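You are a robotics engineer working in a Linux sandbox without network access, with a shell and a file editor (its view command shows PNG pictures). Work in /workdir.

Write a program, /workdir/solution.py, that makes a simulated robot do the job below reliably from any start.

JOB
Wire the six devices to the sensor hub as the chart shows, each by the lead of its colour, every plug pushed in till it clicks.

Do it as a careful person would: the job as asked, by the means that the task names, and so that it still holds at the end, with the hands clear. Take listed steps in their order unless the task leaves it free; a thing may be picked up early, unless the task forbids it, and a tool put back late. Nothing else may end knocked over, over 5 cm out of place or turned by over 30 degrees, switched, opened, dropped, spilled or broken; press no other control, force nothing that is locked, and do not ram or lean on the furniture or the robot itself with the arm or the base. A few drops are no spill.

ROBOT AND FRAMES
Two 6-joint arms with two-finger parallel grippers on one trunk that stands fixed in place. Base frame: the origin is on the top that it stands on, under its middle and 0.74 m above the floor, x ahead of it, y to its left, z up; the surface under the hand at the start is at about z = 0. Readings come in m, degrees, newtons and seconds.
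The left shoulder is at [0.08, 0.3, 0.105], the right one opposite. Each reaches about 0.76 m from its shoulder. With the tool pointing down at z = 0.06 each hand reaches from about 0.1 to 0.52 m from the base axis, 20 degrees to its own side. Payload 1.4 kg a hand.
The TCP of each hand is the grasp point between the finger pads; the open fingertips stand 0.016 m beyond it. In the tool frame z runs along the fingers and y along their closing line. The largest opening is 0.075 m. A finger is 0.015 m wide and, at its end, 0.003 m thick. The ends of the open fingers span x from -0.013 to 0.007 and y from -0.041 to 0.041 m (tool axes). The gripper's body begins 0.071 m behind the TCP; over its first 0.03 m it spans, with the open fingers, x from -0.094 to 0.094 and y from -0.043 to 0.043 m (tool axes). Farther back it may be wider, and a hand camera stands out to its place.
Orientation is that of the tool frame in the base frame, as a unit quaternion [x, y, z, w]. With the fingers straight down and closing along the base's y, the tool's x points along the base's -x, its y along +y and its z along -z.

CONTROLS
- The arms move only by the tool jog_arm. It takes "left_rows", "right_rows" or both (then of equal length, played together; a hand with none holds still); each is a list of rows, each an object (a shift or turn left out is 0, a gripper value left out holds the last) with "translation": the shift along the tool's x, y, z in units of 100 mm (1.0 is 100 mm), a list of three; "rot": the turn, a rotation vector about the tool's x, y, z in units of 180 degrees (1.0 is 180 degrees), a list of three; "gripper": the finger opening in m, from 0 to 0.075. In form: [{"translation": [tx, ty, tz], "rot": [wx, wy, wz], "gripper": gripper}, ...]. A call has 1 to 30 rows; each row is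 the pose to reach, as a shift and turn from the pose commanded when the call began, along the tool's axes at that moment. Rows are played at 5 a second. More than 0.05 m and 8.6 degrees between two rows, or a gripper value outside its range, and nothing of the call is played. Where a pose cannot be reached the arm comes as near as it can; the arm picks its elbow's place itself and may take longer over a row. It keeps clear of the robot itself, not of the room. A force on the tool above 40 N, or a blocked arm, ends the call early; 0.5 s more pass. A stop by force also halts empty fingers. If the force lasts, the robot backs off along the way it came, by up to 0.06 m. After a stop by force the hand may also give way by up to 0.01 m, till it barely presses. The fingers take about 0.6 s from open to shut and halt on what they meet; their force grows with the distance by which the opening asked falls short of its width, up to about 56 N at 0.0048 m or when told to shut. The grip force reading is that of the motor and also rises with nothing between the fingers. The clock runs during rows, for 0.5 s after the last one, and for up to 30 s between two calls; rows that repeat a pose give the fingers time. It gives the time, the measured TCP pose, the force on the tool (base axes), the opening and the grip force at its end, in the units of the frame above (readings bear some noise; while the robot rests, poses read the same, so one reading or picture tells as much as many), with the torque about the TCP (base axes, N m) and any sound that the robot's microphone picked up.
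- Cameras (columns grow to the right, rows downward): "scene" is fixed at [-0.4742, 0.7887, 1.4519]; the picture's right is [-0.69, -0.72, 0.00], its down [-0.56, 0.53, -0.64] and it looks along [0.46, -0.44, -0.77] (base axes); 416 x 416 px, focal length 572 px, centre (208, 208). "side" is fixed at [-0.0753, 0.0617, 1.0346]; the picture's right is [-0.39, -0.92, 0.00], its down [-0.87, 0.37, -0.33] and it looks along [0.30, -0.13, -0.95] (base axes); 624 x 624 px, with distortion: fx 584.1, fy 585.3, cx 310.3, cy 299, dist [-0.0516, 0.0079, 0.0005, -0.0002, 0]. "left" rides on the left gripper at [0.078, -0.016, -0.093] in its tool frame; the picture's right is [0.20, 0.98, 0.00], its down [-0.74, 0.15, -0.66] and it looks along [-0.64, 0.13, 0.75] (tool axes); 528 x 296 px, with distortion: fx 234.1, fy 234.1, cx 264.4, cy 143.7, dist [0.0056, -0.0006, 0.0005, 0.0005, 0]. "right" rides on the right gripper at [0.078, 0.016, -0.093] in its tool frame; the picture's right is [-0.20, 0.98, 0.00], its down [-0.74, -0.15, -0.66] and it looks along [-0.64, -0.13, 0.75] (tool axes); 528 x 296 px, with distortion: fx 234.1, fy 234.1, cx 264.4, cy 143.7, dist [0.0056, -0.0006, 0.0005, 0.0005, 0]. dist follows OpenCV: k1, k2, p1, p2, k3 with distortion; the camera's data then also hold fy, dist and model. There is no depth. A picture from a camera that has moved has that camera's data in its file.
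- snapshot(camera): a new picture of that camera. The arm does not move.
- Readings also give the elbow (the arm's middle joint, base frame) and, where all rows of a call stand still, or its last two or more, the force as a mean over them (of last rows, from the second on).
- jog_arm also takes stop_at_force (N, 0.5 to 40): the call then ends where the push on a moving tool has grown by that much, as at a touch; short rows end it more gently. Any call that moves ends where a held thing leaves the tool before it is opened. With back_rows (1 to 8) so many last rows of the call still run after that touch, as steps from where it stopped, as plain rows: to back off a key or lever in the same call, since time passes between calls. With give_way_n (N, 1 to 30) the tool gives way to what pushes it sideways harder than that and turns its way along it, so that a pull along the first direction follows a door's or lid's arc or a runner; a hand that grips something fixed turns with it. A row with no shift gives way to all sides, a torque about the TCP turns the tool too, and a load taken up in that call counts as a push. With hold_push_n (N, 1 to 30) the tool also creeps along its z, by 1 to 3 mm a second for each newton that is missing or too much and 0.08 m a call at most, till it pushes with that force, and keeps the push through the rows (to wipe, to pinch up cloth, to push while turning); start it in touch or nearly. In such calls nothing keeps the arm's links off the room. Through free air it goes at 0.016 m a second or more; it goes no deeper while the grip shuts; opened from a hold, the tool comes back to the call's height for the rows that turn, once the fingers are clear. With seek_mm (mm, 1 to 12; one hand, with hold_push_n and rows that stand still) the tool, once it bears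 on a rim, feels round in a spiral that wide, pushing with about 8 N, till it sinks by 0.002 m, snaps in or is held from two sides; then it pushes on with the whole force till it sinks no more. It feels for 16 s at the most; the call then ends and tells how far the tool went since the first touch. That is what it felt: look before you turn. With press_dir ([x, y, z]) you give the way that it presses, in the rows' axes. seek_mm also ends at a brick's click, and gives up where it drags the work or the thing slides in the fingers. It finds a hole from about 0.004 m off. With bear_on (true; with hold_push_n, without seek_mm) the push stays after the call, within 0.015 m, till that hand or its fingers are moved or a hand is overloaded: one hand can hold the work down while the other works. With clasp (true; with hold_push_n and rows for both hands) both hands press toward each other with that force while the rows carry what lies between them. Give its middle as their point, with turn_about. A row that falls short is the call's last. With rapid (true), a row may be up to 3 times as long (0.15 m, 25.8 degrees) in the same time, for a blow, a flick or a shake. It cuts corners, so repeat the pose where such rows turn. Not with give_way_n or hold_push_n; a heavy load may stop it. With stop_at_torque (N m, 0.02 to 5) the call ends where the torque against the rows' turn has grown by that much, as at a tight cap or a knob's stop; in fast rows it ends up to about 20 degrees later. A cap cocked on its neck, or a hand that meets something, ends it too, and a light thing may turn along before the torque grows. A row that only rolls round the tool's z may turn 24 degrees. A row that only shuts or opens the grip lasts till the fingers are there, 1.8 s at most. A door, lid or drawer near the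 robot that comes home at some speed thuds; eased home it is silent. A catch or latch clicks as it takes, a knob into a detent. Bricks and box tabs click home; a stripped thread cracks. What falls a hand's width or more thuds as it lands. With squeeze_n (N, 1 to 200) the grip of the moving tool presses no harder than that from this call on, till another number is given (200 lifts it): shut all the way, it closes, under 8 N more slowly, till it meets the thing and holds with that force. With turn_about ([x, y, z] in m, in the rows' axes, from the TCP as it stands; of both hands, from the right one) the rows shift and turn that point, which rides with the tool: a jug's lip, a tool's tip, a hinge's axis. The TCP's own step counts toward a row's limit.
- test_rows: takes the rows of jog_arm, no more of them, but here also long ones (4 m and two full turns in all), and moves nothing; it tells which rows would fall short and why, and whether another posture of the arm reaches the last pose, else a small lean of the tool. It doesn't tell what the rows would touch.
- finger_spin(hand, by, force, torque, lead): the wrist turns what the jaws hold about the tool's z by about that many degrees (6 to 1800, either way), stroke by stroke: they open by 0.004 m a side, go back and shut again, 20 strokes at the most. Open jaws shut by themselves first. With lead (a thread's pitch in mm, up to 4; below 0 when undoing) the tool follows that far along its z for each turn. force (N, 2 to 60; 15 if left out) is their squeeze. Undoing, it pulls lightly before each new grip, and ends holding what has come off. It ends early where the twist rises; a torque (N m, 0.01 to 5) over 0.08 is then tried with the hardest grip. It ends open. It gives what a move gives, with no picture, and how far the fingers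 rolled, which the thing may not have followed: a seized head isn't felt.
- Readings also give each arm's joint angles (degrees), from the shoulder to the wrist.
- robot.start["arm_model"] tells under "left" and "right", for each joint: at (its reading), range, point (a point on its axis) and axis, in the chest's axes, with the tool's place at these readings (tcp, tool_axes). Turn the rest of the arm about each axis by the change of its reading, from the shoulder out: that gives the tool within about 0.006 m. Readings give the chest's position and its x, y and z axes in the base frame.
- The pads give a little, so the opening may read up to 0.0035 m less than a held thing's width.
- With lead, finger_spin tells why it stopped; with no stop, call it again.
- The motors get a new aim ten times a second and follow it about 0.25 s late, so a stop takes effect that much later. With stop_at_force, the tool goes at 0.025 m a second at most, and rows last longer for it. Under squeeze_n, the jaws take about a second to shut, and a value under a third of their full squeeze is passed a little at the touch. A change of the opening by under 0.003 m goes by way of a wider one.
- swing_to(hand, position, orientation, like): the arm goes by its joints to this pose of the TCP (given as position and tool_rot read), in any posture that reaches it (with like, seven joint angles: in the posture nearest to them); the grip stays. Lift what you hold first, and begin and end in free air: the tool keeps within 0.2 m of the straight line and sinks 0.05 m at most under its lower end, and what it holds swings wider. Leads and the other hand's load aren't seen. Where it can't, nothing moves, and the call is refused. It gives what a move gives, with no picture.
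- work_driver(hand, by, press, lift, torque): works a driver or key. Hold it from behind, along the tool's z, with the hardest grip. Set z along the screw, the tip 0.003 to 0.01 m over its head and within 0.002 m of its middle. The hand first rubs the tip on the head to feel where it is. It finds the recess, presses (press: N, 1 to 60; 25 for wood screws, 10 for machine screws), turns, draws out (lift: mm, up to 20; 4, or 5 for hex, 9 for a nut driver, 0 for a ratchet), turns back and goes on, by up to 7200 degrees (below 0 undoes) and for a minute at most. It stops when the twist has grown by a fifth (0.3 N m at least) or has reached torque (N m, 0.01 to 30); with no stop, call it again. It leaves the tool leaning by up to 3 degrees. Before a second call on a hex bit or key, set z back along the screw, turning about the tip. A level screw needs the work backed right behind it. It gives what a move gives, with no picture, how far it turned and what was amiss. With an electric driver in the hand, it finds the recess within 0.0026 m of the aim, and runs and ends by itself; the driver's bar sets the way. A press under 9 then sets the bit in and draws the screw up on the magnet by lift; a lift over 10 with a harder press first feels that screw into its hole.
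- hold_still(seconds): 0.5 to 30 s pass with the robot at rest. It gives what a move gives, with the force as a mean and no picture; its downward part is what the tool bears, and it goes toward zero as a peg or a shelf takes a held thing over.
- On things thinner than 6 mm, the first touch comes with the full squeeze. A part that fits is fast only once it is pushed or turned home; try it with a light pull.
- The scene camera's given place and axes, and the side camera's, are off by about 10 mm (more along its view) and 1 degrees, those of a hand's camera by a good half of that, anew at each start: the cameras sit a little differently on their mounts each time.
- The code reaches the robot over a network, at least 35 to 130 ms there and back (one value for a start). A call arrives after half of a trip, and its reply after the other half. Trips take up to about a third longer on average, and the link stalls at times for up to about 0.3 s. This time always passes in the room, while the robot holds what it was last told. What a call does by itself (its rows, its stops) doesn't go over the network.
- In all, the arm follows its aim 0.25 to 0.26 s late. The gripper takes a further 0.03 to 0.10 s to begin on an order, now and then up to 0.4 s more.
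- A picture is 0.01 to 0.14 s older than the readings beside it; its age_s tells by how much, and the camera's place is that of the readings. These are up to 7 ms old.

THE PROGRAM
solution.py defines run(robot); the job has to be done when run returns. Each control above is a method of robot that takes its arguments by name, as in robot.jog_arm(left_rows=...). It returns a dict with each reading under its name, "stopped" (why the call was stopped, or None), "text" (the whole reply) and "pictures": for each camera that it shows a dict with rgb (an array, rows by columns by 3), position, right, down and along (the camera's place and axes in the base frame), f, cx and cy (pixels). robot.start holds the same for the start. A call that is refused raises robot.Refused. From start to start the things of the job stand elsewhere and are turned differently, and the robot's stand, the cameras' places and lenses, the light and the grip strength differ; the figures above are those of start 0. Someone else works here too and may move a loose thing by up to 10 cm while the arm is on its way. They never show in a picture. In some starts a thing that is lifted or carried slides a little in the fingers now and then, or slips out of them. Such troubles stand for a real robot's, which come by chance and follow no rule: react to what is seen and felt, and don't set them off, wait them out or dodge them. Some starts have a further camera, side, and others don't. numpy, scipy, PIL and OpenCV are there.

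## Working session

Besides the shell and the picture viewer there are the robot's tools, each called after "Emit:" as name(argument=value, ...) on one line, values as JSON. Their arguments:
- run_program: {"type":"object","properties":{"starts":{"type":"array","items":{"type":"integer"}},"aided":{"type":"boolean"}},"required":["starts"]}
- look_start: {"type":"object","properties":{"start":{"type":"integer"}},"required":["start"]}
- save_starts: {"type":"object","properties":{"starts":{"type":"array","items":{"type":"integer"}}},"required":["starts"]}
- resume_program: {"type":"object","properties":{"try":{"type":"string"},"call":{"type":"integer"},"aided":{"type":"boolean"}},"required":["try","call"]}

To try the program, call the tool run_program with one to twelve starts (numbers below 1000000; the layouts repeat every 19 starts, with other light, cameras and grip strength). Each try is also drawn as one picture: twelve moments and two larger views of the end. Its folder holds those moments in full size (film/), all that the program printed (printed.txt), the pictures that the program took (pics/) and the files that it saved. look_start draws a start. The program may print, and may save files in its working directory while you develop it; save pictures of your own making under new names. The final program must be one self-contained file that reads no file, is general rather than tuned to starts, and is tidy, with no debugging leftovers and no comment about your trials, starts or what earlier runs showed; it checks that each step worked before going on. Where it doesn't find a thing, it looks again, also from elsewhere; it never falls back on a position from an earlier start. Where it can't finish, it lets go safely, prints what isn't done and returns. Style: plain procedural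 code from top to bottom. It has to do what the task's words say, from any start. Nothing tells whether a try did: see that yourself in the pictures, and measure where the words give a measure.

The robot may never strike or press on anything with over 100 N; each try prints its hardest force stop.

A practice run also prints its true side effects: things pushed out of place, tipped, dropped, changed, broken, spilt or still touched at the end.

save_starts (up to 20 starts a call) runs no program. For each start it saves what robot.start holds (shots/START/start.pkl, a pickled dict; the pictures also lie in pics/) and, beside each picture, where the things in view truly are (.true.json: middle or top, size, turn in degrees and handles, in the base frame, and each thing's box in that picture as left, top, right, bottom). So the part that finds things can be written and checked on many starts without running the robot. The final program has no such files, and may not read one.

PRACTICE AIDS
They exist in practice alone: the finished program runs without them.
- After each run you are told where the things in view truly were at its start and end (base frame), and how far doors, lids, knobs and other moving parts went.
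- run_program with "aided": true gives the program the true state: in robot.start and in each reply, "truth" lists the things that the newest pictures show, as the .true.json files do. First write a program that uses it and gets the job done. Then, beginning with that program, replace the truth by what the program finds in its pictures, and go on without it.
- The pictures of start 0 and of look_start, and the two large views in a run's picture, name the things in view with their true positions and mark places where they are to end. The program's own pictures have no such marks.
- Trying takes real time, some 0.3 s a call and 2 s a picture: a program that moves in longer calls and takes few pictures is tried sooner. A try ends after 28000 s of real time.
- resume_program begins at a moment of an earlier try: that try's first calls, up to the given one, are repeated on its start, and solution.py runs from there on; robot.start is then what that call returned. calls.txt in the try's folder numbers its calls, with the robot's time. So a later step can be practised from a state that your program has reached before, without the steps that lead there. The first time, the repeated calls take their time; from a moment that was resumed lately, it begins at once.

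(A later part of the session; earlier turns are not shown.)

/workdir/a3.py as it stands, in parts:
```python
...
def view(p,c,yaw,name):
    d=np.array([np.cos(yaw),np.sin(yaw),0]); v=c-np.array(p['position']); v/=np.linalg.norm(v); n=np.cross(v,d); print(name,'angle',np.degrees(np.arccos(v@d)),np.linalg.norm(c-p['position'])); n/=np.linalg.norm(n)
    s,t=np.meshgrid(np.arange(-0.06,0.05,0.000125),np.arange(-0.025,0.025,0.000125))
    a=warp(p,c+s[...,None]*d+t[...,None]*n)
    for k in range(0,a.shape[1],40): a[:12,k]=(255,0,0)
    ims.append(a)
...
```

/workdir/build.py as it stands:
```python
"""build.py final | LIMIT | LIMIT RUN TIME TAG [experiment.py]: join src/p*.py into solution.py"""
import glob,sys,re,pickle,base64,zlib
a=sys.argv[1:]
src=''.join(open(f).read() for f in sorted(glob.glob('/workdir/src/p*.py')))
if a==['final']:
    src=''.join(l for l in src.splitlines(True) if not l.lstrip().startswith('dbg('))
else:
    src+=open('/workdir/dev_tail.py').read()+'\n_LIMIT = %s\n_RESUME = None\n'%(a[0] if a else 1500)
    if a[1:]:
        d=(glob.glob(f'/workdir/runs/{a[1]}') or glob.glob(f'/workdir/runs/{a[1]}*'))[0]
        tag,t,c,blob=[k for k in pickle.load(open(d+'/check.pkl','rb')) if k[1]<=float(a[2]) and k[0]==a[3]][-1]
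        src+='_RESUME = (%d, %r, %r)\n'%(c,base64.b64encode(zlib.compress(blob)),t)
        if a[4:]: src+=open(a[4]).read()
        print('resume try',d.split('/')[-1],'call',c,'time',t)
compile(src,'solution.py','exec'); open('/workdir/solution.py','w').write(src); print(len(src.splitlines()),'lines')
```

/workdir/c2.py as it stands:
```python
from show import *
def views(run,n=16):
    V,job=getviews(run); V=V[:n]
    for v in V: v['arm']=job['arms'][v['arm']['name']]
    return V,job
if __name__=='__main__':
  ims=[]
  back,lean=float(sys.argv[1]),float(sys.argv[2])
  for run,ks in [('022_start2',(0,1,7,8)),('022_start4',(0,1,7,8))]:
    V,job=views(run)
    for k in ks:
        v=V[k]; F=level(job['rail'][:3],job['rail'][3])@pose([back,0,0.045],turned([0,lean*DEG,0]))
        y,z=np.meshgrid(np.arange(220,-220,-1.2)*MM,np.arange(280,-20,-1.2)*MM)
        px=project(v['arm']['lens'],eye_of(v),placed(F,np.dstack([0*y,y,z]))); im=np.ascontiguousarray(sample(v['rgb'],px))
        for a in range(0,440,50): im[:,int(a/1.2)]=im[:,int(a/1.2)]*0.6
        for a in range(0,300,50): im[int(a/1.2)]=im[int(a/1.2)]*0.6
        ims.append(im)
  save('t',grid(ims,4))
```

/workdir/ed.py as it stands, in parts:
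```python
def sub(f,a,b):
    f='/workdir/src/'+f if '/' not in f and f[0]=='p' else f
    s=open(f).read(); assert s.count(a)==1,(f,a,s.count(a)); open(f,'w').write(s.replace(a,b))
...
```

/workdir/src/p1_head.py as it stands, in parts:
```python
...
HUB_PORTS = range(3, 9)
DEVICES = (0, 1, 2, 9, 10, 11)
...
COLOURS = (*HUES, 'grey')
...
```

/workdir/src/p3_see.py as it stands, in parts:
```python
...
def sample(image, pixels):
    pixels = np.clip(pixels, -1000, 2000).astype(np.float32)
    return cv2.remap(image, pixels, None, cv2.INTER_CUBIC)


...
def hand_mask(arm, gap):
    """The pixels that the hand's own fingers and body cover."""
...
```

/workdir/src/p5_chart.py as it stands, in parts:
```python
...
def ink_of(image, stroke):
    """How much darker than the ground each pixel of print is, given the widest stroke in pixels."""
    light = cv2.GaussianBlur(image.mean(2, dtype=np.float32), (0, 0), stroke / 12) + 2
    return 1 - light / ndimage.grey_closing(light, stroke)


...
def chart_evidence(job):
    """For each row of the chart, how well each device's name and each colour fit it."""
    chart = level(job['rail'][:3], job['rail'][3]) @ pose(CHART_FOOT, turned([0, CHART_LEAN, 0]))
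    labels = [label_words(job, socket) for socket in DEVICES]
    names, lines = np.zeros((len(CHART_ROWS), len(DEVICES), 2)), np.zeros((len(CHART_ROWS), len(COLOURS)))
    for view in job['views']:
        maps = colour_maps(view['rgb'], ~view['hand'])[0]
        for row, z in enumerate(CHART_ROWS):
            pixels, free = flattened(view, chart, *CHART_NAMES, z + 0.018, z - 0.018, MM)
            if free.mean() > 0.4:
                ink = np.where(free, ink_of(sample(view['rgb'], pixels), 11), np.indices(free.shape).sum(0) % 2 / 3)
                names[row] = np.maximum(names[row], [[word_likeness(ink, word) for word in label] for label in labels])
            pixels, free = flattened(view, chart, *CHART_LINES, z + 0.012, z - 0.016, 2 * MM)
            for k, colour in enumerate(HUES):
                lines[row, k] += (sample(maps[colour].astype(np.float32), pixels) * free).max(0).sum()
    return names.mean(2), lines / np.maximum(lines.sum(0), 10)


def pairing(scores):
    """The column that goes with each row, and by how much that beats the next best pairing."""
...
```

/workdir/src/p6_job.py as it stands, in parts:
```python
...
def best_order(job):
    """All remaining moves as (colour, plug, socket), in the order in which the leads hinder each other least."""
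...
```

Emit:
run_program(starts=[2,3,4,5,7,9,10,11,12,14,15,16], aided=true)

```text
start 2: the program ran to its end; ended at 56 s after 35 calls; force stops 0; side effects: none; picture: runs/025_start2/film.png
truly, at the start (base frame, m): grey lead middle [0.229, 0.125, 0.003]; grey plug middle [0.331, 0.201, 0.007], turned -68.0 degrees; grey plug middle [0.355, 0.142, 0.007], turned -68.0 degrees; yellow lead middle [0.231, -0.026, 0.004]; yellow plug middle [0.336, 0.046, 0.007], turned -68.0 degrees; yellow plug middle [0.357, -0.015, 0.007], turned -70.0 degrees; orange lead middle [0.25, 0.3, 0.003]; orange plug middle [0.373, 0.333, 0.007], turned -89.0 degrees; orange plug middle [0.373, 0.269, 0.007], turned -89.0 degrees; blue lead middle [0.256, -0.175, 0.003]; blue plug middle [0.38, -0.201, 0.007], turned -116.0 degrees; blue plug middle [0.351, -0.258, 0.007], turned -116.0 degrees; green lead middle [0.296, -0.382, 0.003]; green plug middle [0.409, -0.324, 0.007], turned -77.0 degrees; green plug middle [0.423, -0.387, 0.007], turned -77.0 degrees; purple lead middle [0.284, -0.093, 0.004]
truly, at the end (base frame, m): grey lead middle [0.229, 0.125, 0.003]; grey plug middle [0.331, 0.201, 0.007], turned -68.0 degrees; grey plug middle [0.355, 0.142, 0.007], turned -68.0 degrees; yellow lead middle [0.231, -0.026, 0.004]; yellow plug middle [0.336, 0.046, 0.007], turned -68.0 degrees; yellow plug middle [0.357, -0.015, 0.007], turned -70.0 degrees; orange lead middle [0.25, 0.3, 0.003]; orange plug middle [0.373, 0.333, 0.007], turned -89.0 degrees; orange plug middle [0.373, 0.269, 0.007], turned -89.0 degrees; blue lead middle [0.256, -0.175, 0.003]; blue plug middle [0.38, -0.201, 0.007], turned -116.0 degrees; blue plug middle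 [0.351, -0.258, 0.007], turned -116.0 degrees; green lead middle [0.296, -0.382, 0.003]; green plug middle [0.409, -0.324, 0.007], turned -77.0 degrees; green plug middle [0.423, -0.387, 0.007], turned -77.0 degrees; purple lead middle [0.284, -0.093, 0.004]
urn max(cv2.matchTemplate(ink, one, cv2.TM_CCOEFF_NORMED).max() for one in sized)
  File "solution.py", line 786, in <genexpr>
    return max(cv2.matchTemplate(ink, one, cv2.TM_CCOEFF_NORMED).max() for one in sized)
               ~~~~~~~~~~~~~~~~~^^^^^^^^^^^^^^^^^^^^^^^^^^^^^^^^
cv2.error: OpenCV(4.12.0) /io/opencv/modules/imgproc/src/templmatch.cpp:1168: error: (-215:Assertion failed) (depth == CV_8U || depth == CV_32F) && type == _templ.type() && _img.dims() <= 2 in function 'matchTemplate'


filled 0 clock 56.2

start 3: the program ran to its end; ended at 59 s after 35 calls; force stops 0; side effects: none; picture: runs/025_start3/film.png
truly, at the start (base frame, m): grey lead middle [0.203, 0.162, 0.003]; grey plug middle [0.319, 0.213, 0.007], turned -81.0 degrees; grey plug middle [0.329, 0.15, 0.007], turned -81.0 degrees; yellow lead middle [0.242, 0.024, 0.003]; yellow plug middle [0.353, 0.085, 0.007], turned -76.0 degrees; yellow plug middle [0.369, 0.023, 0.007], turned -76.0 degrees; orange lead middle [0.258, 0.301, 0.003]; orange plug middle [0.347, 0.392, 0.007], turned -59.0 degrees; orange plug middle [0.379, 0.337, 0.007], turned -59.0 degrees; blue lead middle [0.244, -0.222, 0.003]; blue plug middle [0.357, -0.166, 0.007], turned -78.0 degrees; blue plug middle [0.37, -0.228, 0.007], turned -78.0 degrees; green lead middle [0.232, -0.323, 0.003]; green plug middle [0.35, -0.277, 0.007], turned -84.0 degrees; green plug middle [0.358, -0.341, 0.007], turned -84.0 degrees; purple lead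 middle [0.169, -0.091, 0.003]
truly, at the end (base frame, m): grey lead middle [0.203, 0.162, 0.003]; grey plug middle [0.319, 0.213, 0.007], turned -81.0 degrees; grey plug middle [0.329, 0.15, 0.007], turned -81.0 degrees; yellow lead middle [0.242, 0.024, 0.003]; yellow plug middle [0.353, 0.085, 0.007], turned -76.0 degrees; yellow plug middle [0.369, 0.023, 0.007], turned -76.0 degrees; orange lead middle [0.258, 0.301, 0.003]; orange plug middle [0.347, 0.392, 0.007], turned -59.0 degrees; orange plug middle [0.379, 0.337, 0.007], turned -59.0 degrees; blue lead middle [0.244, -0.222, 0.003]; blue plug middle [0.357, -0.166, 0.007], turned -78.0 degrees; blue plug middle [0.37, -0.228, 0.007], turned -78.0 degrees; green lead middle [0.232, -0.323, 0.003]; green plug middle [0.35, -0.277, 0.007], turned -84.0 degrees; green plug middle [0.358, -0.341, 0.007], turned -84.0 degrees; purple lead middle [0.169, -0.091, 0.003]
urn max(cv2.matchTemplate(ink, one, cv2.TM_CCOEFF_NORMED).max() for one in sized)
  File "solution.py", line 786, in <genexpr>
    return max(cv2.matchTemplate(ink, one, cv2.TM_CCOEFF_NORMED).max() for one in sized)
               ~~~~~~~~~~~~~~~~~^^^^^^^^^^^^^^^^^^^^^^^^^^^^^^^^
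cv2.error: OpenCV(4.12.0) /io/opencv/modules/imgproc/src/templmatch.cpp:1168: error: (-215:Assertion failed) (depth == CV_8U || depth == CV_32F) && type == _templ.type() && _img.dims() <= 2 in function 'matchTemplate'


filled 0 clock 58.8

start 4: the program ran to its end; ended at 60 s after 35 calls; force stops 0; side effects: none; picture: runs/025_start4/film.png
truly, at the start (base frame, m): grey lead middle [0.282, 0.135, 0.003]; grey plug middle [0.385, 0.208, 0.007], turned -70.0 degrees; grey plug middle [0.407, 0.148, 0.007], turned -70.0 degrees; yellow lead middle [0.24, -0.044, 0.003]; yellow plug middle [0.341, 0.031, 0.007], turned -66.0 degrees; yellow plug middle [0.366, -0.025, 0.007], turned -68.0 degrees; orange lead middle [0.274, 0.36, 0.003]; orange plug middle [0.394, 0.32, 0.007], turned -123.0 degrees; orange plug middle [0.36, 0.266, 0.007], turned -123.0 degrees; blue lead middle [0.259, -0.155, 0.005]; blue plug middle [0.385, -0.179, 0.007], turned -115.0 degrees; blue plug middle [0.355, -0.236, 0.007], turned -113.0 degrees; green lead middle [0.202, -0.344, 0.003]; green plug middle [0.323, -0.305, 0.007], turned -87.0 degrees; green plug middle [0.326, -0.369, 0.007], turned -87.0 degrees; purple lead middle [0.251, -0.079, 0.005]
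truly, at the end (base frame, m): grey lead middle [0.282, 0.135, 0.003]; grey plug middle [0.385, 0.208, 0.007], turned -70.0 degrees; grey plug middle [0.407, 0.148, 0.007], turned -70.0 degrees; yellow lead middle [0.24, -0.044, 0.003]; yellow plug middle [0.341, 0.031, 0.007], turned -66.0 degrees; yellow plug middle [0.366, -0.025, 0.007], turned -68.0 degrees; orange lead middle [0.274, 0.36, 0.003]; orange plug middle [0.394, 0.32, 0.007], turned -123.0 degrees; orange plug middle [0.36, 0.266, 0.007], turned -123.0 degrees; blue lead middle [0.259, -0.155, 0.005]; blue plug middle [0.385, -0.179, 0.007], turned -115.0 degrees; blue plug middle [0.355, -0.236, 0.007], turned -113.0 degrees; green lead middle [0.202, -0.344, 0.003]; green plug middle [0.323, -0.305, 0.007], turned -87.0 degrees; green plug middle [0.326, -0.369, 0.007], turned -87.0 degrees; purple lead middle [0.251, -0.079, 0.005]
urn max(cv2.matchTemplate(ink, one, cv2.TM_CCOEFF_NORMED).max() for one in sized)
  File "solution.py", line 786, in <genexpr>
    return max(cv2.matchTemplate(ink, one, cv2.TM_CCOEFF_NORMED).max() for one in sized)
               ~~~~~~~~~~~~~~~~~^^^^^^^^^^^^^^^^^^^^^^^^^^^^^^^^
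cv2.error: OpenCV(4.12.0) /io/opencv/modules/imgproc/src/templmatch.cpp:1168: error: (-215:Assertion failed) (depth == CV_8U || depth == CV_32F) && type == _templ.type() && _img.dims() <= 2 in function 'matchTemplate'


filled 0 clock 59.6

start 5: the program ran to its end; ended at 55 s after 35 calls; force stops 0; side effects: none; picture: runs/025_start5/film.png
truly, at the start (base frame, m): grey lead middle [0.215, 0.187, 0.003]; grey plug middle [0.339, 0.214, 0.007], turned -92.0 degrees; grey plug middle [0.336, 0.15, 0.007], turned -92.0 degrees; yellow lead middle [0.291, 0.04, 0.003]; yellow plug middle [0.417, 0.054, 0.007], turned -98.0 degrees; yellow plug middle [0.407, -0.01, 0.007], turned -98.0 degrees; orange lead middle [0.292, 0.327, 0.003]; orange plug middle [0.409, 0.376, 0.007], turned -82.0 degrees; orange plug middle [0.418, 0.313, 0.007], turned -82.0 degrees; blue lead middle [0.258, -0.283, 0.003]; blue plug middle [0.375, -0.236, 0.007], turned -83.0 degrees; blue plug middle [0.383, -0.3, 0.007], turned -83.0 degrees; green lead middle [0.218, -0.405, 0.003]; green plug middle [0.316, -0.325, 0.007], turned -65.0 degrees; green plug middle [0.343, -0.383, 0.007], turned -65.0 degrees; purple lead middle [0.228, -0.066, 0.003]
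truly, at the end (base frame, m): grey lead middle [0.215, 0.187, 0.003]; grey plug middle [0.339, 0.214, 0.007], turned -92.0 degrees; grey plug middle [0.336, 0.15, 0.007], turned -92.0 degrees; yellow lead middle [0.291, 0.04, 0.003]; yellow plug middle [0.417, 0.054, 0.007], turned -98.0 degrees; yellow plug middle [0.407, -0.01, 0.007], turned -98.0 degrees; orange lead middle [0.292, 0.327, 0.003]; orange plug middle [0.409, 0.376, 0.007], turned -82.0 degrees; orange plug middle [0.418, 0.313, 0.007], turned -82.0 degrees; blue lead middle [0.258, -0.283, 0.003]; blue plug middle [0.375, -0.236, 0.007], turned -83.0 degrees; blue plug middle [0.383, -0.3, 0.007], turned -83.0 degrees; green lead middle [0.218, -0.405, 0.003]; green plug middle [0.316, -0.325, 0.007], turned -65.0 degrees; green plug middle [0.343, -0.383, 0.007], turned -65.0 degrees; purple lead middle [0.228, -0.066, 0.003]
urn max(cv2.matchTemplate(ink, one, cv2.TM_CCOEFF_NORMED).max() for one in sized)
  File "solution.py", line 786, in <genexpr>
    return max(cv2.matchTemplate(ink, one, cv2.TM_CCOEFF_NORMED).max() for one in sized)
               ~~~~~~~~~~~~~~~~~^^^^^^^^^^^^^^^^^^^^^^^^^^^^^^^^
cv2.error: OpenCV(4.12.0) /io/opencv/modules/imgproc/src/templmatch.cpp:1168: error: (-215:Assertion failed) (depth == CV_8U || depth == CV_32F) && type == _templ.type() && _img.dims() <= 2 in function 'matchTemplate'


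filled 0 clock 55.2

start 7: the program ran to its end; ended at 56 s after 35 calls; force stops 0; side effects: none; picture: runs/025_start7/film.png
truly, at the start (base frame, m): grey lead middle [0.195, 0.132, 0.005]; grey plug middle [0.286, 0.227, 0.007], turned -57.0 degrees; grey plug middle [0.315, 0.16, 0.011], turned -60.0 degrees; yellow lead middle [0.286, 0.125, 0.003]; yellow plug middle [0.411, 0.139, 0.007], turned -97.0 degrees; yellow plug middle [0.403, 0.076, 0.007], turned -98.0 degrees; orange lead middle [0.27, 0.362, 0.003]; orange plug middle [0.396, 0.374, 0.007], turned -99.0 degrees; orange plug middle [0.387, 0.311, 0.007], turned -99.0 degrees; blue lead middle [0.226, -0.191, 0.003]; blue plug middle [0.347, -0.156, 0.007], turned -89.0 degrees; blue plug middle [0.349, -0.22, 0.007], turned -89.0 degrees; green lead middle [0.276, -0.32, 0.003]; green plug middle [0.402, -0.308, 0.007], turned -99.0 degrees; green plug middle [0.392, -0.371, 0.007], turned -99.0 degrees; purple lead middle [0.266, -0.053, 0.003]
truly, at the end (base frame, m): grey lead middle [0.195, 0.132, 0.005]; grey plug middle [0.286, 0.227, 0.007], turned -57.0 degrees; grey plug middle [0.315, 0.16, 0.011], turned -60.0 degrees; yellow lead middle [0.286, 0.125, 0.003]; yellow plug middle [0.411, 0.139, 0.007], turned -97.0 degrees; yellow plug middle [0.403, 0.076, 0.007], turned -98.0 degrees; orange lead middle [0.27, 0.362, 0.003]; orange plug middle [0.396, 0.374, 0.007], turned -99.0 degrees; orange plug middle [0.387, 0.311, 0.007], turned -99.0 degrees; blue lead middle [0.226, -0.191, 0.003]; blue plug middle [0.347, -0.156, 0.007], turned -89.0 degrees; blue plug middle [0.349, -0.22, 0.007], turned -89.0 degrees; green lead middle [0.276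, -0.32, 0.003]; green plug middle [0.402, -0.308, 0.007], turned -99.0 degrees; green plug middle [0.392, -0.371, 0.007], turned -99.0 degrees; purple lead middle [0.266, -0.053, 0.003]
urn max(cv2.matchTemplate(ink, one, cv2.TM_CCOEFF_NORMED).max() for one in sized)
  File "solution.py", line 786, in <genexpr>
    return max(cv2.matchTemplate(ink, one, cv2.TM_CCOEFF_NORMED).max() for one in sized)
               ~~~~~~~~~~~~~~~~~^^^^^^^^^^^^^^^^^^^^^^^^^^^^^^^^
cv2.error: OpenCV(4.12.0) /io/opencv/modules/imgproc/src/templmatch.cpp:1168: error: (-215:Assertion failed) (depth == CV_8U || depth == CV_32F) && type == _templ.type() && _img.dims() <= 2 in function 'matchTemplate'


filled 0 clock 56.0

start 9: the program ran to its end; ended at 55 s after 35 calls; force stops 0; side effects: none; picture: runs/025_start9/film.png
truly, at the start (base frame, m): grey lead middle [0.242, 0.145, 0.003]; grey plug middle [0.367, 0.169, 0.007], turned -94.0 degrees; grey plug middle [0.362, 0.105, 0.007], turned -94.0 degrees; yellow lead middle [0.226, 0.001, 0.003]; yellow plug middle [0.352, 0.014, 0.007], turned -97.0 degrees; yellow plug middle [0.342, -0.048, 0.007], turned -102.0 degrees; orange lead middle [0.278, 0.226, 0.003]; orange plug middle [0.398, 0.269, 0.007], turned -85.0 degrees; orange plug middle [0.403, 0.205, 0.007], turned -85.0 degrees; blue lead middle [0.218, -0.265, 0.003]; blue plug middle [0.34, -0.23, 0.007], turned -88.0 degrees; blue plug middle [0.341, -0.294, 0.007], turned -88.0 degrees; green lead middle [0.283, -0.334, 0.003]; green plug middle [0.414, -0.329, 0.007], turned -113.0 degrees; green plug middle [0.389, -0.388, 0.007], turned -113.0 degrees; purple lead middle [0.2, -0.105, 0.003]
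truly, at the end (base frame, m): grey lead middle [0.242, 0.145, 0.003]; grey plug middle [0.367, 0.169, 0.007], turned -94.0 degrees; grey plug middle [0.362, 0.105, 0.007], turned -94.0 degrees; yellow lead middle [0.226, 0.001, 0.003]; yellow plug middle [0.352, 0.014, 0.007], turned -97.0 degrees; yellow plug middle [0.342, -0.048, 0.007], turned -102.0 degrees; orange lead middle [0.278, 0.226, 0.003]; orange plug middle [0.398, 0.269, 0.007], turned -85.0 degrees; orange plug middle [0.403, 0.205, 0.007], turned -85.0 degrees; blue lead middle [0.218, -0.265, 0.003]; blue plug middle [0.34, -0.23, 0.007], turned -88.0 degrees; blue plug middle [0.341, -0.294, 0.007], turned -88.0 degrees; green lead middle [0.283, -0.334, 0.003]; green plug middle [0.414, -0.329, 0.007], turned -113.0 degrees; green plug middle [0.389, -0.388, 0.007], turned -113.0 degrees; purple lead middle [0.2, -0.105, 0.003]
urn max(cv2.matchTemplate(ink, one, cv2.TM_CCOEFF_NORMED).max() for one in sized)
  File "solution.py", line 786, in <genexpr>
    return max(cv2.matchTemplate(ink, one, cv2.TM_CCOEFF_NORMED).max() for one in sized)
               ~~~~~~~~~~~~~~~~~^^^^^^^^^^^^^^^^^^^^^^^^^^^^^^^^
cv2.error: OpenCV(4.12.0) /io/opencv/modules/imgproc/src/templmatch.cpp:1168: error: (-215:Assertion failed) (depth == CV_8U || depth == CV_32F) && type == _templ.type() && _img.dims() <= 2 in function 'matchTemplate'


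filled 0 clock 54.8

start 10: the program ran to its end; ended at 56 s after 35 calls; force stops 0; side effects: none; picture: runs/025_start10/film.png
truly, at the start (base frame, m): grey lead middle [0.236, 0.185, 0.004]; grey plug middle [0.356, 0.215, 0.007], turned -92.0 degrees; grey plug middle [0.36, 0.145, 0.007], turned -95.0 degrees; yellow lead middle [0.234, 0.058, 0.003]; yellow plug middle [0.36, 0.043, 0.007], turned -111.0 degrees; yellow plug middle [0.336, -0.017, 0.007], turned -111.0 degrees; orange lead middle [0.312, 0.258, 0.003]; orange plug middle [0.401, 0.351, 0.007], turned -58.0 degrees; orange plug middle [0.432, 0.294, 0.007], turned -58.0 degrees; blue lead middle [0.212, -0.18, 0.003]; blue plug middle [0.335, -0.209, 0.007], turned -118.0 degrees; blue plug middle [0.305, -0.265, 0.007], turned -118.0 degrees; green lead middle [0.282, -0.417, 0.003]; green plug middle [0.397, -0.363, 0.007], turned -80.0 degrees; green plug middle [0.408, -0.427, 0.007], turned -80.0 degrees; purple lead middle [0.297, -0.228, 0.009]
truly, at the end (base frame, m): grey lead middle [0.236, 0.185, 0.004]; grey plug middle [0.356, 0.215, 0.007], turned -92.0 degrees; grey plug middle [0.36, 0.145, 0.007], turned -95.0 degrees; yellow lead middle [0.234, 0.058, 0.003]; yellow plug middle [0.36, 0.043, 0.007], turned -111.0 degrees; yellow plug middle [0.336, -0.017, 0.007], turned -111.0 degrees; orange lead middle [0.312, 0.258, 0.003]; orange plug middle [0.401, 0.351, 0.007], turned -58.0 degrees; orange plug middle [0.432, 0.294, 0.007], turned -58.0 degrees; blue lead middle [0.212, -0.18, 0.003]; blue plug middle [0.335, -0.209, 0.007], turned -118.0 degrees; blue plug middle [0.305, -0.265, 0.007], turned -118.0 degrees; green lead middle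 [0.282, -0.417, 0.003]; green plug middle [0.397, -0.363, 0.007], turned -80.0 degrees; green plug middle [0.408, -0.427, 0.007], turned -80.0 degrees; purple lead middle [0.297, -0.228, 0.009]
urn max(cv2.matchTemplate(ink, one, cv2.TM_CCOEFF_NORMED).max() for one in sized)
  File "solution.py", line 786, in <genexpr>
    return max(cv2.matchTemplate(ink, one, cv2.TM_CCOEFF_NORMED).max() for one in sized)
               ~~~~~~~~~~~~~~~~~^^^^^^^^^^^^^^^^^^^^^^^^^^^^^^^^
cv2.error: OpenCV(4.12.0) /io/opencv/modules/imgproc/src/templmatch.cpp:1168: error: (-215:Assertion failed) (depth == CV_8U || depth == CV_32F) && type == _templ.type() && _img.dims() <= 2 in function 'matchTemplate'


filled 0 clock 55.6

start 11: the program ran to its end; ended at 56 s after 35 calls; force stops 0; side effects: none; picture: runs/025_start11/film.png
truly, at the start (base frame, m): grey lead middle [0.252, 0.242, 0.003]; grey plug middle [0.374, 0.277, 0.007], turned -89.0 degrees; grey plug middle [0.376, 0.213, 0.007], turned -89.0 degrees; yellow lead middle [0.209, 0.124, 0.003]; yellow plug middle [0.334, 0.146, 0.007], turned -95.0 degrees; yellow plug middle [0.329, 0.082, 0.007], turned -95.0 degrees; orange lead middle [0.239, 0.347, 0.003]; orange plug middle [0.358, 0.391, 0.007], turned -84.0 degrees; orange plug middle [0.364, 0.328, 0.007], turned -84.0 degrees; blue lead middle [0.281, -0.182, 0.003]; blue plug middle [0.383, -0.107, 0.007], turned -68.0 degrees; blue plug middle [0.406, -0.166, 0.007], turned -68.0 degrees; green lead middle [0.277, -0.343, 0.003]; green plug middle [0.377, -0.265, 0.007], turned -67.0 degrees; green plug middle [0.402, -0.324, 0.007], turned -67.0 degrees; purple lead middle [0.229, 0.027, 0.003]
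truly, at the end (base frame, m): grey lead middle [0.252, 0.242, 0.003]; grey plug middle [0.374, 0.277, 0.007], turned -89.0 degrees; grey plug middle [0.376, 0.213, 0.007], turned -89.0 degrees; yellow lead middle [0.209, 0.124, 0.003]; yellow plug middle [0.334, 0.146, 0.007], turned -95.0 degrees; yellow plug middle [0.329, 0.082, 0.007], turned -95.0 degrees; orange lead middle [0.239, 0.347, 0.003]; orange plug middle [0.358, 0.391, 0.007], turned -84.0 degrees; orange plug middle [0.364, 0.328, 0.007], turned -84.0 degrees; blue lead middle [0.281, -0.182, 0.003]; blue plug middle [0.383, -0.107, 0.007], turned -68.0 degrees; blue plug middle [0.406, -0.166, 0.007], turned -68.0 degrees; green lead middle [0.277, -0.343, 0.003]; green plug middle [0.377, -0.265, 0.007], turned -67.0 degrees; green plug middle [0.402, -0.324, 0.007], turned -67.0 degrees; purple lead middle [0.229, 0.027, 0.003]
urn max(cv2.matchTemplate(ink, one, cv2.TM_CCOEFF_NORMED).max() for one in sized)
  File "solution.py", line 786, in <genexpr>
    return max(cv2.matchTemplate(ink, one, cv2.TM_CCOEFF_NORMED).max() for one in sized)
               ~~~~~~~~~~~~~~~~~^^^^^^^^^^^^^^^^^^^^^^^^^^^^^^^^
cv2.error: OpenCV(4.12.0) /io/opencv/modules/imgproc/src/templmatch.cpp:1168: error: (-215:Assertion failed) (depth == CV_8U || depth == CV_32F) && type == _templ.type() && _img.dims() <= 2 in function 'matchTemplate'


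filled 0 clock 56.2

start 12: the program ran to its end; ended at 56 s after 35 calls; force stops 0; side effects: none; picture: runs/025_start12/film.png
truly, at the start (base frame, m): grey lead middle [0.194, 0.114, 0.004]; grey plug middle [0.319, 0.153, 0.007], turned -86.0 degrees; grey plug middle [0.312, 0.1, 0.007], turned -79.0 degrees; yellow lead middle [0.227, 0.047, 0.004]; yellow plug middle [0.353, 0.032, 0.007], turned -111.0 degrees; yellow plug middle [0.331, -0.024, 0.007], turned -115.0 degrees; orange lead middle [0.296, 0.239, 0.003]; orange plug middle [0.375, 0.338, 0.007], turned -53.0 degrees; orange plug middle [0.414, 0.287, 0.007], turned -53.0 degrees; blue lead middle [0.158, -0.15, 0.003]; blue plug middle [0.284, -0.162, 0.007], turned -110.0 degrees; blue plug middle [0.262, -0.222, 0.007], turned -110.0 degrees; green lead middle [0.21, -0.341, 0.003]; green plug middle [0.336, -0.358, 0.007], turned -112.0 degrees; green plug middle [0.311, -0.417, 0.007], turned -112.0 degrees; purple lead middle [0.278, -0.04, 0.003]
truly, at the end (base frame, m): grey lead middle [0.194, 0.114, 0.004]; grey plug middle [0.319, 0.153, 0.007], turned -86.0 degrees; grey plug middle [0.312, 0.1, 0.007], turned -79.0 degrees; yellow lead middle [0.227, 0.047, 0.004]; yellow plug middle [0.353, 0.032, 0.007], turned -111.0 degrees; yellow plug middle [0.331, -0.024, 0.007], turned -115.0 degrees; orange lead middle [0.296, 0.239, 0.003]; orange plug middle [0.375, 0.338, 0.007], turned -53.0 degrees; orange plug middle [0.414, 0.287, 0.007], turned -53.0 degrees; blue lead middle [0.158, -0.15, 0.003]; blue plug middle [0.284, -0.162, 0.007], turned -110.0 degrees; blue plug middle [0.262, -0.222, 0.007], turned -110.0 degrees; green lead middle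 [0.21, -0.341, 0.003]; green plug middle [0.336, -0.358, 0.007], turned -112.0 degrees; green plug middle [0.311, -0.417, 0.007], turned -112.0 degrees; purple lead middle [0.278, -0.04, 0.003]
urn max(cv2.matchTemplate(ink, one, cv2.TM_CCOEFF_NORMED).max() for one in sized)
  File "solution.py", line 786, in <genexpr>
    return max(cv2.matchTemplate(ink, one, cv2.TM_CCOEFF_NORMED).max() for one in sized)
               ~~~~~~~~~~~~~~~~~^^^^^^^^^^^^^^^^^^^^^^^^^^^^^^^^
cv2.error: OpenCV(4.12.0) /io/opencv/modules/imgproc/src/templmatch.cpp:1168: error: (-215:Assertion failed) (depth == CV_8U || depth == CV_32F) && type == _templ.type() && _img.dims() <= 2 in function 'matchTemplate'


filled 0 clock 55.8

start 14: the program ran to its end; ended at 59 s after 35 calls; force stops 0; side effects: none; picture: runs/025_start14/film.png
truly, at the start (base frame, m): grey lead middle [0.294, 0.209, 0.003]; grey plug middle [0.385, 0.299, 0.007], turned -57.0 degrees; grey plug middle [0.412, 0.245, 0.007], turned -59.0 degrees; yellow lead middle [0.237, 0.137, 0.005]; yellow plug middle [0.358, 0.147, 0.007], turned -100.0 degrees; yellow plug middle [0.358, 0.085, 0.007], turned -102.0 degrees; orange lead middle [0.259, 0.458, 0.003]; orange plug middle [0.376, 0.411, 0.007], turned -127.0 degrees; orange plug middle [0.338, 0.359, 0.007], turned -127.0 degrees; blue lead middle [0.293, -0.136, 0.004]; blue plug middle [0.418, -0.115, 0.007], turned -95.0 degrees; blue plug middle [0.412, -0.178, 0.007], turned -96.0 degrees; green lead middle [0.193, -0.123, 0.003]; green plug middle [0.319, -0.139, 0.007], turned -112.0 degrees; green plug middle [0.294, -0.199, 0.007], turned -112.0 degrees; purple lead middle [0.278, -0.027, 0.003]
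truly, at the end (base frame, m): grey lead middle [0.294, 0.209, 0.003]; grey plug middle [0.385, 0.299, 0.007], turned -57.0 degrees; grey plug middle [0.412, 0.245, 0.007], turned -59.0 degrees; yellow lead middle [0.237, 0.137, 0.005]; yellow plug middle [0.358, 0.147, 0.007], turned -100.0 degrees; yellow plug middle [0.358, 0.085, 0.007], turned -102.0 degrees; orange lead middle [0.259, 0.458, 0.003]; orange plug middle [0.376, 0.411, 0.007], turned -127.0 degrees; orange plug middle [0.338, 0.359, 0.007], turned -127.0 degrees; blue lead middle [0.293, -0.136, 0.004]; blue plug middle [0.418, -0.115, 0.007], turned -95.0 degrees; blue plug middle [0.412, -0.178, 0.007], turned -96.0 degrees; green lead middle [0.193, -0.123, 0.003]; green plug middle [0.319, -0.139, 0.007], turned -112.0 degrees; green plug middle [0.294, -0.199, 0.007], turned -112.0 degrees; purple lead middle [0.278, -0.027, 0.003]
urn max(cv2.matchTemplate(ink, one, cv2.TM_CCOEFF_NORMED).max() for one in sized)
  File "solution.py", line 786, in <genexpr>
    return max(cv2.matchTemplate(ink, one, cv2.TM_CCOEFF_NORMED).max() for one in sized)
               ~~~~~~~~~~~~~~~~~^^^^^^^^^^^^^^^^^^^^^^^^^^^^^^^^
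cv2.error: OpenCV(4.12.0) /io/opencv/modules/imgproc/src/templmatch.cpp:1168: error: (-215:Assertion failed) (depth == CV_8U || depth == CV_32F) && type == _templ.type() && _img.dims() <= 2 in function 'matchTemplate'


filled 0 clock 58.8

start 15: the program ran to its end; ended at 57 s after 35 calls; force stops 0; side effects: none; picture: runs/025_start15/film.png
truly, at the start (base frame, m): grey lead middle [0.213, 0.21, 0.003]; grey plug middle [0.339, 0.199, 0.007], turned -110.0 degrees; grey plug middle [0.318, 0.139, 0.007], turned -110.0 degrees; yellow lead middle [0.283, 0.095, 0.003]; yellow plug middle [0.409, 0.105, 0.007], turned -100.0 degrees; yellow plug middle [0.398, 0.042, 0.007], turned -100.0 degrees; orange lead middle [0.289, 0.299, 0.003]; orange plug middle [0.404, 0.351, 0.007], turned -80.0 degrees; orange plug middle [0.415, 0.288, 0.007], turned -80.0 degrees; blue lead middle [0.245, -0.15, 0.006]; blue plug middle [0.364, -0.177, 0.007], turned -119.0 degrees; blue plug middle [0.339, -0.242, 0.007], turned -121.0 degrees; green lead middle [0.2, -0.433, 0.003]; green plug middle [0.303, -0.36, 0.007], turned -69.0 degrees; green plug middle [0.326, -0.42, 0.007], turned -69.0 degrees; purple lead middle [0.254, -0.117, 0.004]
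truly, at the end (base frame, m): grey lead middle [0.213, 0.21, 0.003]; grey plug middle [0.339, 0.199, 0.007], turned -110.0 degrees; grey plug middle [0.318, 0.139, 0.007], turned -110.0 degrees; yellow lead middle [0.283, 0.095, 0.003]; yellow plug middle [0.409, 0.105, 0.007], turned -100.0 degrees; yellow plug middle [0.398, 0.042, 0.007], turned -100.0 degrees; orange lead middle [0.289, 0.299, 0.003]; orange plug middle [0.404, 0.351, 0.007], turned -80.0 degrees; orange plug middle [0.415, 0.288, 0.007], turned -80.0 degrees; blue lead middle [0.245, -0.15, 0.006]; blue plug middle [0.364, -0.177, 0.007], turned -119.0 degrees; blue plug middle [0.339, -0.242, 0.007], turned -121.0 degrees; green lead middle [0.2, -0.433, 0.003]; green plug middle [0.303, -0.36, 0.007], turned -69.0 degrees; green plug middle [0.326, -0.42, 0.007], turned -69.0 degrees; purple lead middle [0.254, -0.117, 0.004]
urn max(cv2.matchTemplate(ink, one, cv2.TM_CCOEFF_NORMED).max() for one in sized)
  File "solution.py", line 786, in <genexpr>
    return max(cv2.matchTemplate(ink, one, cv2.TM_CCOEFF_NORMED).max() for one in sized)
               ~~~~~~~~~~~~~~~~~^^^^^^^^^^^^^^^^^^^^^^^^^^^^^^^^
cv2.error: OpenCV(4.12.0) /io/opencv/modules/imgproc/src/templmatch.cpp:1168: error: (-215:Assertion failed) (depth == CV_8U || depth == CV_32F) && type == _templ.type() && _img.dims() <= 2 in function 'matchTemplate'


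filled 0 clock 56.7

start 16: the program ran to its end; ended at 57 s after 35 calls; force stops 0; side effects: none; picture: runs/025_start16/film.png
truly, at the start (base frame, m): grey lead middle [0.301, 0.256, 0.003]; grey plug middle [0.422, 0.217, 0.007], turned -123.0 degrees; grey plug middle [0.387, 0.163, 0.007], turned -123.0 degrees; yellow lead middle [0.239, 0.119, 0.003]; yellow plug middle [0.365, 0.103, 0.007], turned -112.0 degrees; yellow plug middle [0.341, 0.044, 0.007], turned -112.0 degrees; orange lead middle [0.294, 0.379, 0.003]; orange plug middle [0.42, 0.362, 0.007], turned -112.0 degrees; orange plug middle [0.396, 0.303, 0.007], turned -112.0 degrees; blue lead middle [0.241, -0.141, 0.003]; blue plug middle [0.365, -0.169, 0.007], turned -117.0 degrees; blue plug middle [0.335, -0.226, 0.007], turned -117.0 degrees; green lead middle [0.291, -0.269, 0.003]; green plug middle [0.418, -0.234, 0.007], turned -100.0 degrees; green plug middle [0.406, -0.298, 0.007], turned -100.0 degrees; purple lead middle [0.297, -0.005, 0.003]
truly, at the end (base frame, m): grey lead middle [0.301, 0.256, 0.003]; grey plug middle [0.422, 0.217, 0.007], turned -123.0 degrees; grey plug middle [0.387, 0.163, 0.007], turned -123.0 degrees; yellow lead middle [0.239, 0.119, 0.003]; yellow plug middle [0.365, 0.103, 0.007], turned -112.0 degrees; yellow plug middle [0.341, 0.044, 0.007], turned -112.0 degrees; orange lead middle [0.294, 0.379, 0.003]; orange plug middle [0.42, 0.362, 0.007], turned -112.0 degrees; orange plug middle [0.396, 0.303, 0.007], turned -112.0 degrees; blue lead middle [0.241, -0.141, 0.003]; blue plug middle [0.365, -0.169, 0.007], turned -117.0 degrees; blue plug middle [0.335, -0.226, 0.007], turned -117.0 degrees;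 green lead middle [0.291, -0.269, 0.003]; green plug middle [0.418, -0.234, 0.007], turned -100.0 degrees; green plug middle [0.406, -0.298, 0.007], turned -100.0 degrees; purple lead middle [0.297, -0.005, 0.003]
urn max(cv2.matchTemplate(ink, one, cv2.TM_CCOEFF_NORMED).max() for one in sized)
  File "solution.py", line 786, in <genexpr>
    return max(cv2.matchTemplate(ink, one, cv2.TM_CCOEFF_NORMED).max() for one in sized)
               ~~~~~~~~~~~~~~~~~^^^^^^^^^^^^^^^^^^^^^^^^^^^^^^^^
cv2.error: OpenCV(4.12.0) /io/opencv/modules/imgproc/src/templmatch.cpp:1168: error: (-215:Assertion failed) (depth == CV_8U || depth == CV_32F) && type == _templ.type() && _img.dims() <= 2 in function 'matchTemplate'


filled 0 clock 56.7
```

```bash
cd /workdir && cat c3.py lib.py ed.py && ls runs | tail -15
```

```text
from c2 import *
for run in ['022_start0','022_start2','022_start3','022_start4','022_start6','022_start13','019_start1','019_start8']:
    V,job=views(run,14); t=time.time()
    job['views']=[dict(v,hand=hand_mask(v['arm'],v['gap'])) for v in V]; N,Ln=chart_evidence(job); a,b=pairing(N),pairing(Ln)
    print(run,a[0],'%.2f'%a[1],b[0],'%.2f'%b[1],'own',N[range(6),a[0]],'%.1fs'%(time.time()-t))
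print(N,Ln)
import os; os.environ['OMP_NUM_THREADS']='1'; os.environ['OPENBLAS_NUM_THREADS']='1'
import glob,pickle,time,sys
DBG=[]
def dbg(tag,**k): DBG.append((tag,k))
exec(''.join(open(f).read() for f in sorted(glob.glob('/workdir/src/p*.py'))))
from util import save,grid,up,load
np.set_printoptions(precision=2,suppress=True,linewidth=190)
def sub(f,a,b):
    f='/workdir/src/'+f if '/' not in f and f[0]=='p' else f
    s=open(f).read(); assert s.count(a)==1,(f,a,s.count(a)); open(f,'w').write(s.replace(a,b))
def cut(f,name,new):
    f='/workdir/src/'+f
    s=open(f).read(); i=s.index('def %s('%name); j=s.find('\n\n\n',i)
    open(f,'w').write(s[:i]+new.strip('\n')+(s[j:] if j>0 else '\n') if new else s[:i]+s[j+3:])
H,A,S,P,C,J='p1_head.py','p2_arm.py','p3_see.py','p4_plugs.py','p5_chart.py','p6_job.py'
022_start6
023_start2
024_start2
025_start10
025_start11
025_start12
025_start14
025_start15
025_start16
025_start2
025_start3
025_start4
025_start5
025_start7
025_start9
```

```bash
cd /workdir && cat c2.py | head -30; python3 - <<'E'
from ed import *
sub(C,"""                ink = np.where(free, ink_of(sample(view['rgb'], pixels), 11), np.indices(free.shape).sum(0) % 2 / 3)
""","""                ink = ink_of(sample(view['rgb'], pixels), 11)
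                ink[~free] = np.indices(free.shape).sum(0)[~free] % 2 / 3
""")
E
```

```text
from show import *
def views(run,n=16):
    V,job=getviews(run); V=V[:n]
    for v in V: v['arm']=job['arms'][v['arm']['name']]
    return V,job
if __name__=='__main__':
  ims=[]
  back,lean=float(sys.argv[1]),float(sys.argv[2])
  for run,ks in [('022_start2',(0,1,7,8)),('022_start4',(0,1,7,8))]:
    V,job=views(run)
    for k in ks:
        v=V[k]; F=level(job['rail'][:3],job['rail'][3])@pose([back,0,0.045],turned([0,lean*DEG,0]))
        y,z=np.meshgrid(np.arange(220,-220,-1.2)*MM,np.arange(280,-20,-1.2)*MM)
        px=project(v['arm']['lens'],eye_of(v),placed(F,np.dstack([0*y,y,z]))); im=np.ascontiguousarray(sample(v['rgb'],px))
        for a in range(0,440,50): im[:,int(a/1.2)]=im[:,int(a/1.2)]*0.6
        for a in range(0,300,50): im[int(a/1.2)]=im[int(a/1.2)]*0.6
        ims.append(im)
  save('t',grid(ims,4))
```

```bash
cd /workdir && cat > c5.py <<'E'
from c2 import *
for s in [2,3,4,5,7,9,10,11,12,14,15,16]:
    run='025_start%d'%s
    V,job=views(run,99); t=time.time()
    job['views']=[dict(v,hand=hand_mask(v['arm'],v['gap'])) for v in V]; N,Ln=chart_evidence(job); a,b=pairing(N),pairing(Ln)
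    w={COLOURS[c]:(p,DEVICES[d]) for p,c,d in zip(HUB_PORTS,b[0],a[0])}
    ok=w=={'yellow': (3, 1), 'grey': (4, 0), 'blue': (5, 9), 'orange': (6, 2), 'purple': (7, 11), 'green': (8, 10)}
    print(run,len(V),ok,a[0],'%.2f'%a[1],'%.2f'%b[1],'own',N[range(6),a[0]],'%.1fs'%(time.time()-t), 'bends',len(job['bends']))
    job['wiring']=w
    o=best_order(job); print('   ',' '.join(m[0][:2]+str(m[2]) for m in o))
E
python3 c5.py
```

```text
025_start2 16 True [1 0 3 2 5 4] 0.23 1.00 own [0.82 0.9  0.95 0.95 0.95 0.93] 2.9s bends 6
    ye3 gr4 or2 gr0 ye1 pu7 bl9 bl5 or6 gr10 gr8 pu11
025_start3 16 True [1 0 3 2 5 4] 0.26 1.00 own [0.84 0.93 0.96 0.96 0.96 0.96] 3.1s bends 6
    or2 ye3 gr4 ye1 pu7 bl9 bl5 gr10 gr8 pu11 or6 gr0
025_start4 16 True [1 0 3 2 5 4] 0.20 1.00 own [0.84 0.82 0.94 0.96 0.95 0.96] 2.8s bends 6
    ye3 gr4 or2 ye1 bl9 bl5 pu7 gr10 gr8 pu11 or6 gr0
025_start5 16 True [1 0 3 2 5 4] 0.19 1.00 own [0.83 0.88 0.91 0.92 0.93 0.92] 2.9s bends 6
    gr0 or2 ye3 gr4 ye1 pu7 bl9 bl5 or6 gr10 gr8 pu11
025_start7 16 True [1 0 3 2 5 4] 0.28 0.99 own [0.8  0.9  0.9  0.95 0.92 0.94] 2.6s bends 6
    or2 ye3 ye1 pu7 bl9 bl5 gr10 gr8 pu11 gr4 or6 gr0
025_start9 16 True [1 0 3 2 5 4] 0.30 1.00 own [0.8  0.93 0.96 0.97 0.96 0.96] 2.9s bends 6
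    or2 gr0 ye3 ye1 or6 gr4 pu7 bl9 bl5 gr10 pu11 gr8
025_start10 16 True [1 0 3 2 5 4] 0.30 1.00 own [0.82 0.94 0.96 0.97 0.96 0.95] 2.8s bends 6
    or2 gr0 ye3 gr4 ye1 or6 pu7 bl9 bl5 gr10 gr8 pu11
025_start11 16 True [1 0 3 2 5 4] 0.25 1.00 own [0.82 0.92 0.95 0.96 0.96 0.94] 2.5s bends 6
    or2 ye3 ye1 gr4 pu7 bl9 gr10 pu11 bl5 or6 gr0 gr8
025_start12 16 True [1 0 3 2 5 4] 0.23 0.99 own [0.83 0.91 0.94 0.94 0.95 0.88] 3.1s bends 5
    or2 pu7 gr10 pu11 ye3 gr4 ye1 bl5 bl9 or6 gr0 gr8
025_start14 16 True [1 0 3 2 5 4] 0.28 0.98 own [0.78 0.92 0.95 0.96 0.96 0.96] 2.8s bends 6
    ye3 gr4 or2 ye1 pu7 or6 gr0 gr10 gr8 pu11 bl9 bl5
025_start15 16 True [1 0 3 2 5 4] 0.26 0.99 own [0.84 0.95 0.93 0.92 0.96 0.92] 3.4s bends 6
    ye3 gr4 gr0 ye1 or2 bl9 bl5 pu7 gr10 gr8 pu11 or6
025_start16 16 True [1 0 3 2 5 4] 0.16 0.99 own [0.81 0.83 0.91 0.94 0.96 0.92] 3.3s bends 6
    ye3 gr4 or2 pu7 ye1 or6 gr0 bl9 bl5 gr10 pu11 gr8
```

```bash
cd /workdir && python3 build.py 1000
```

```text
1487 lines
```

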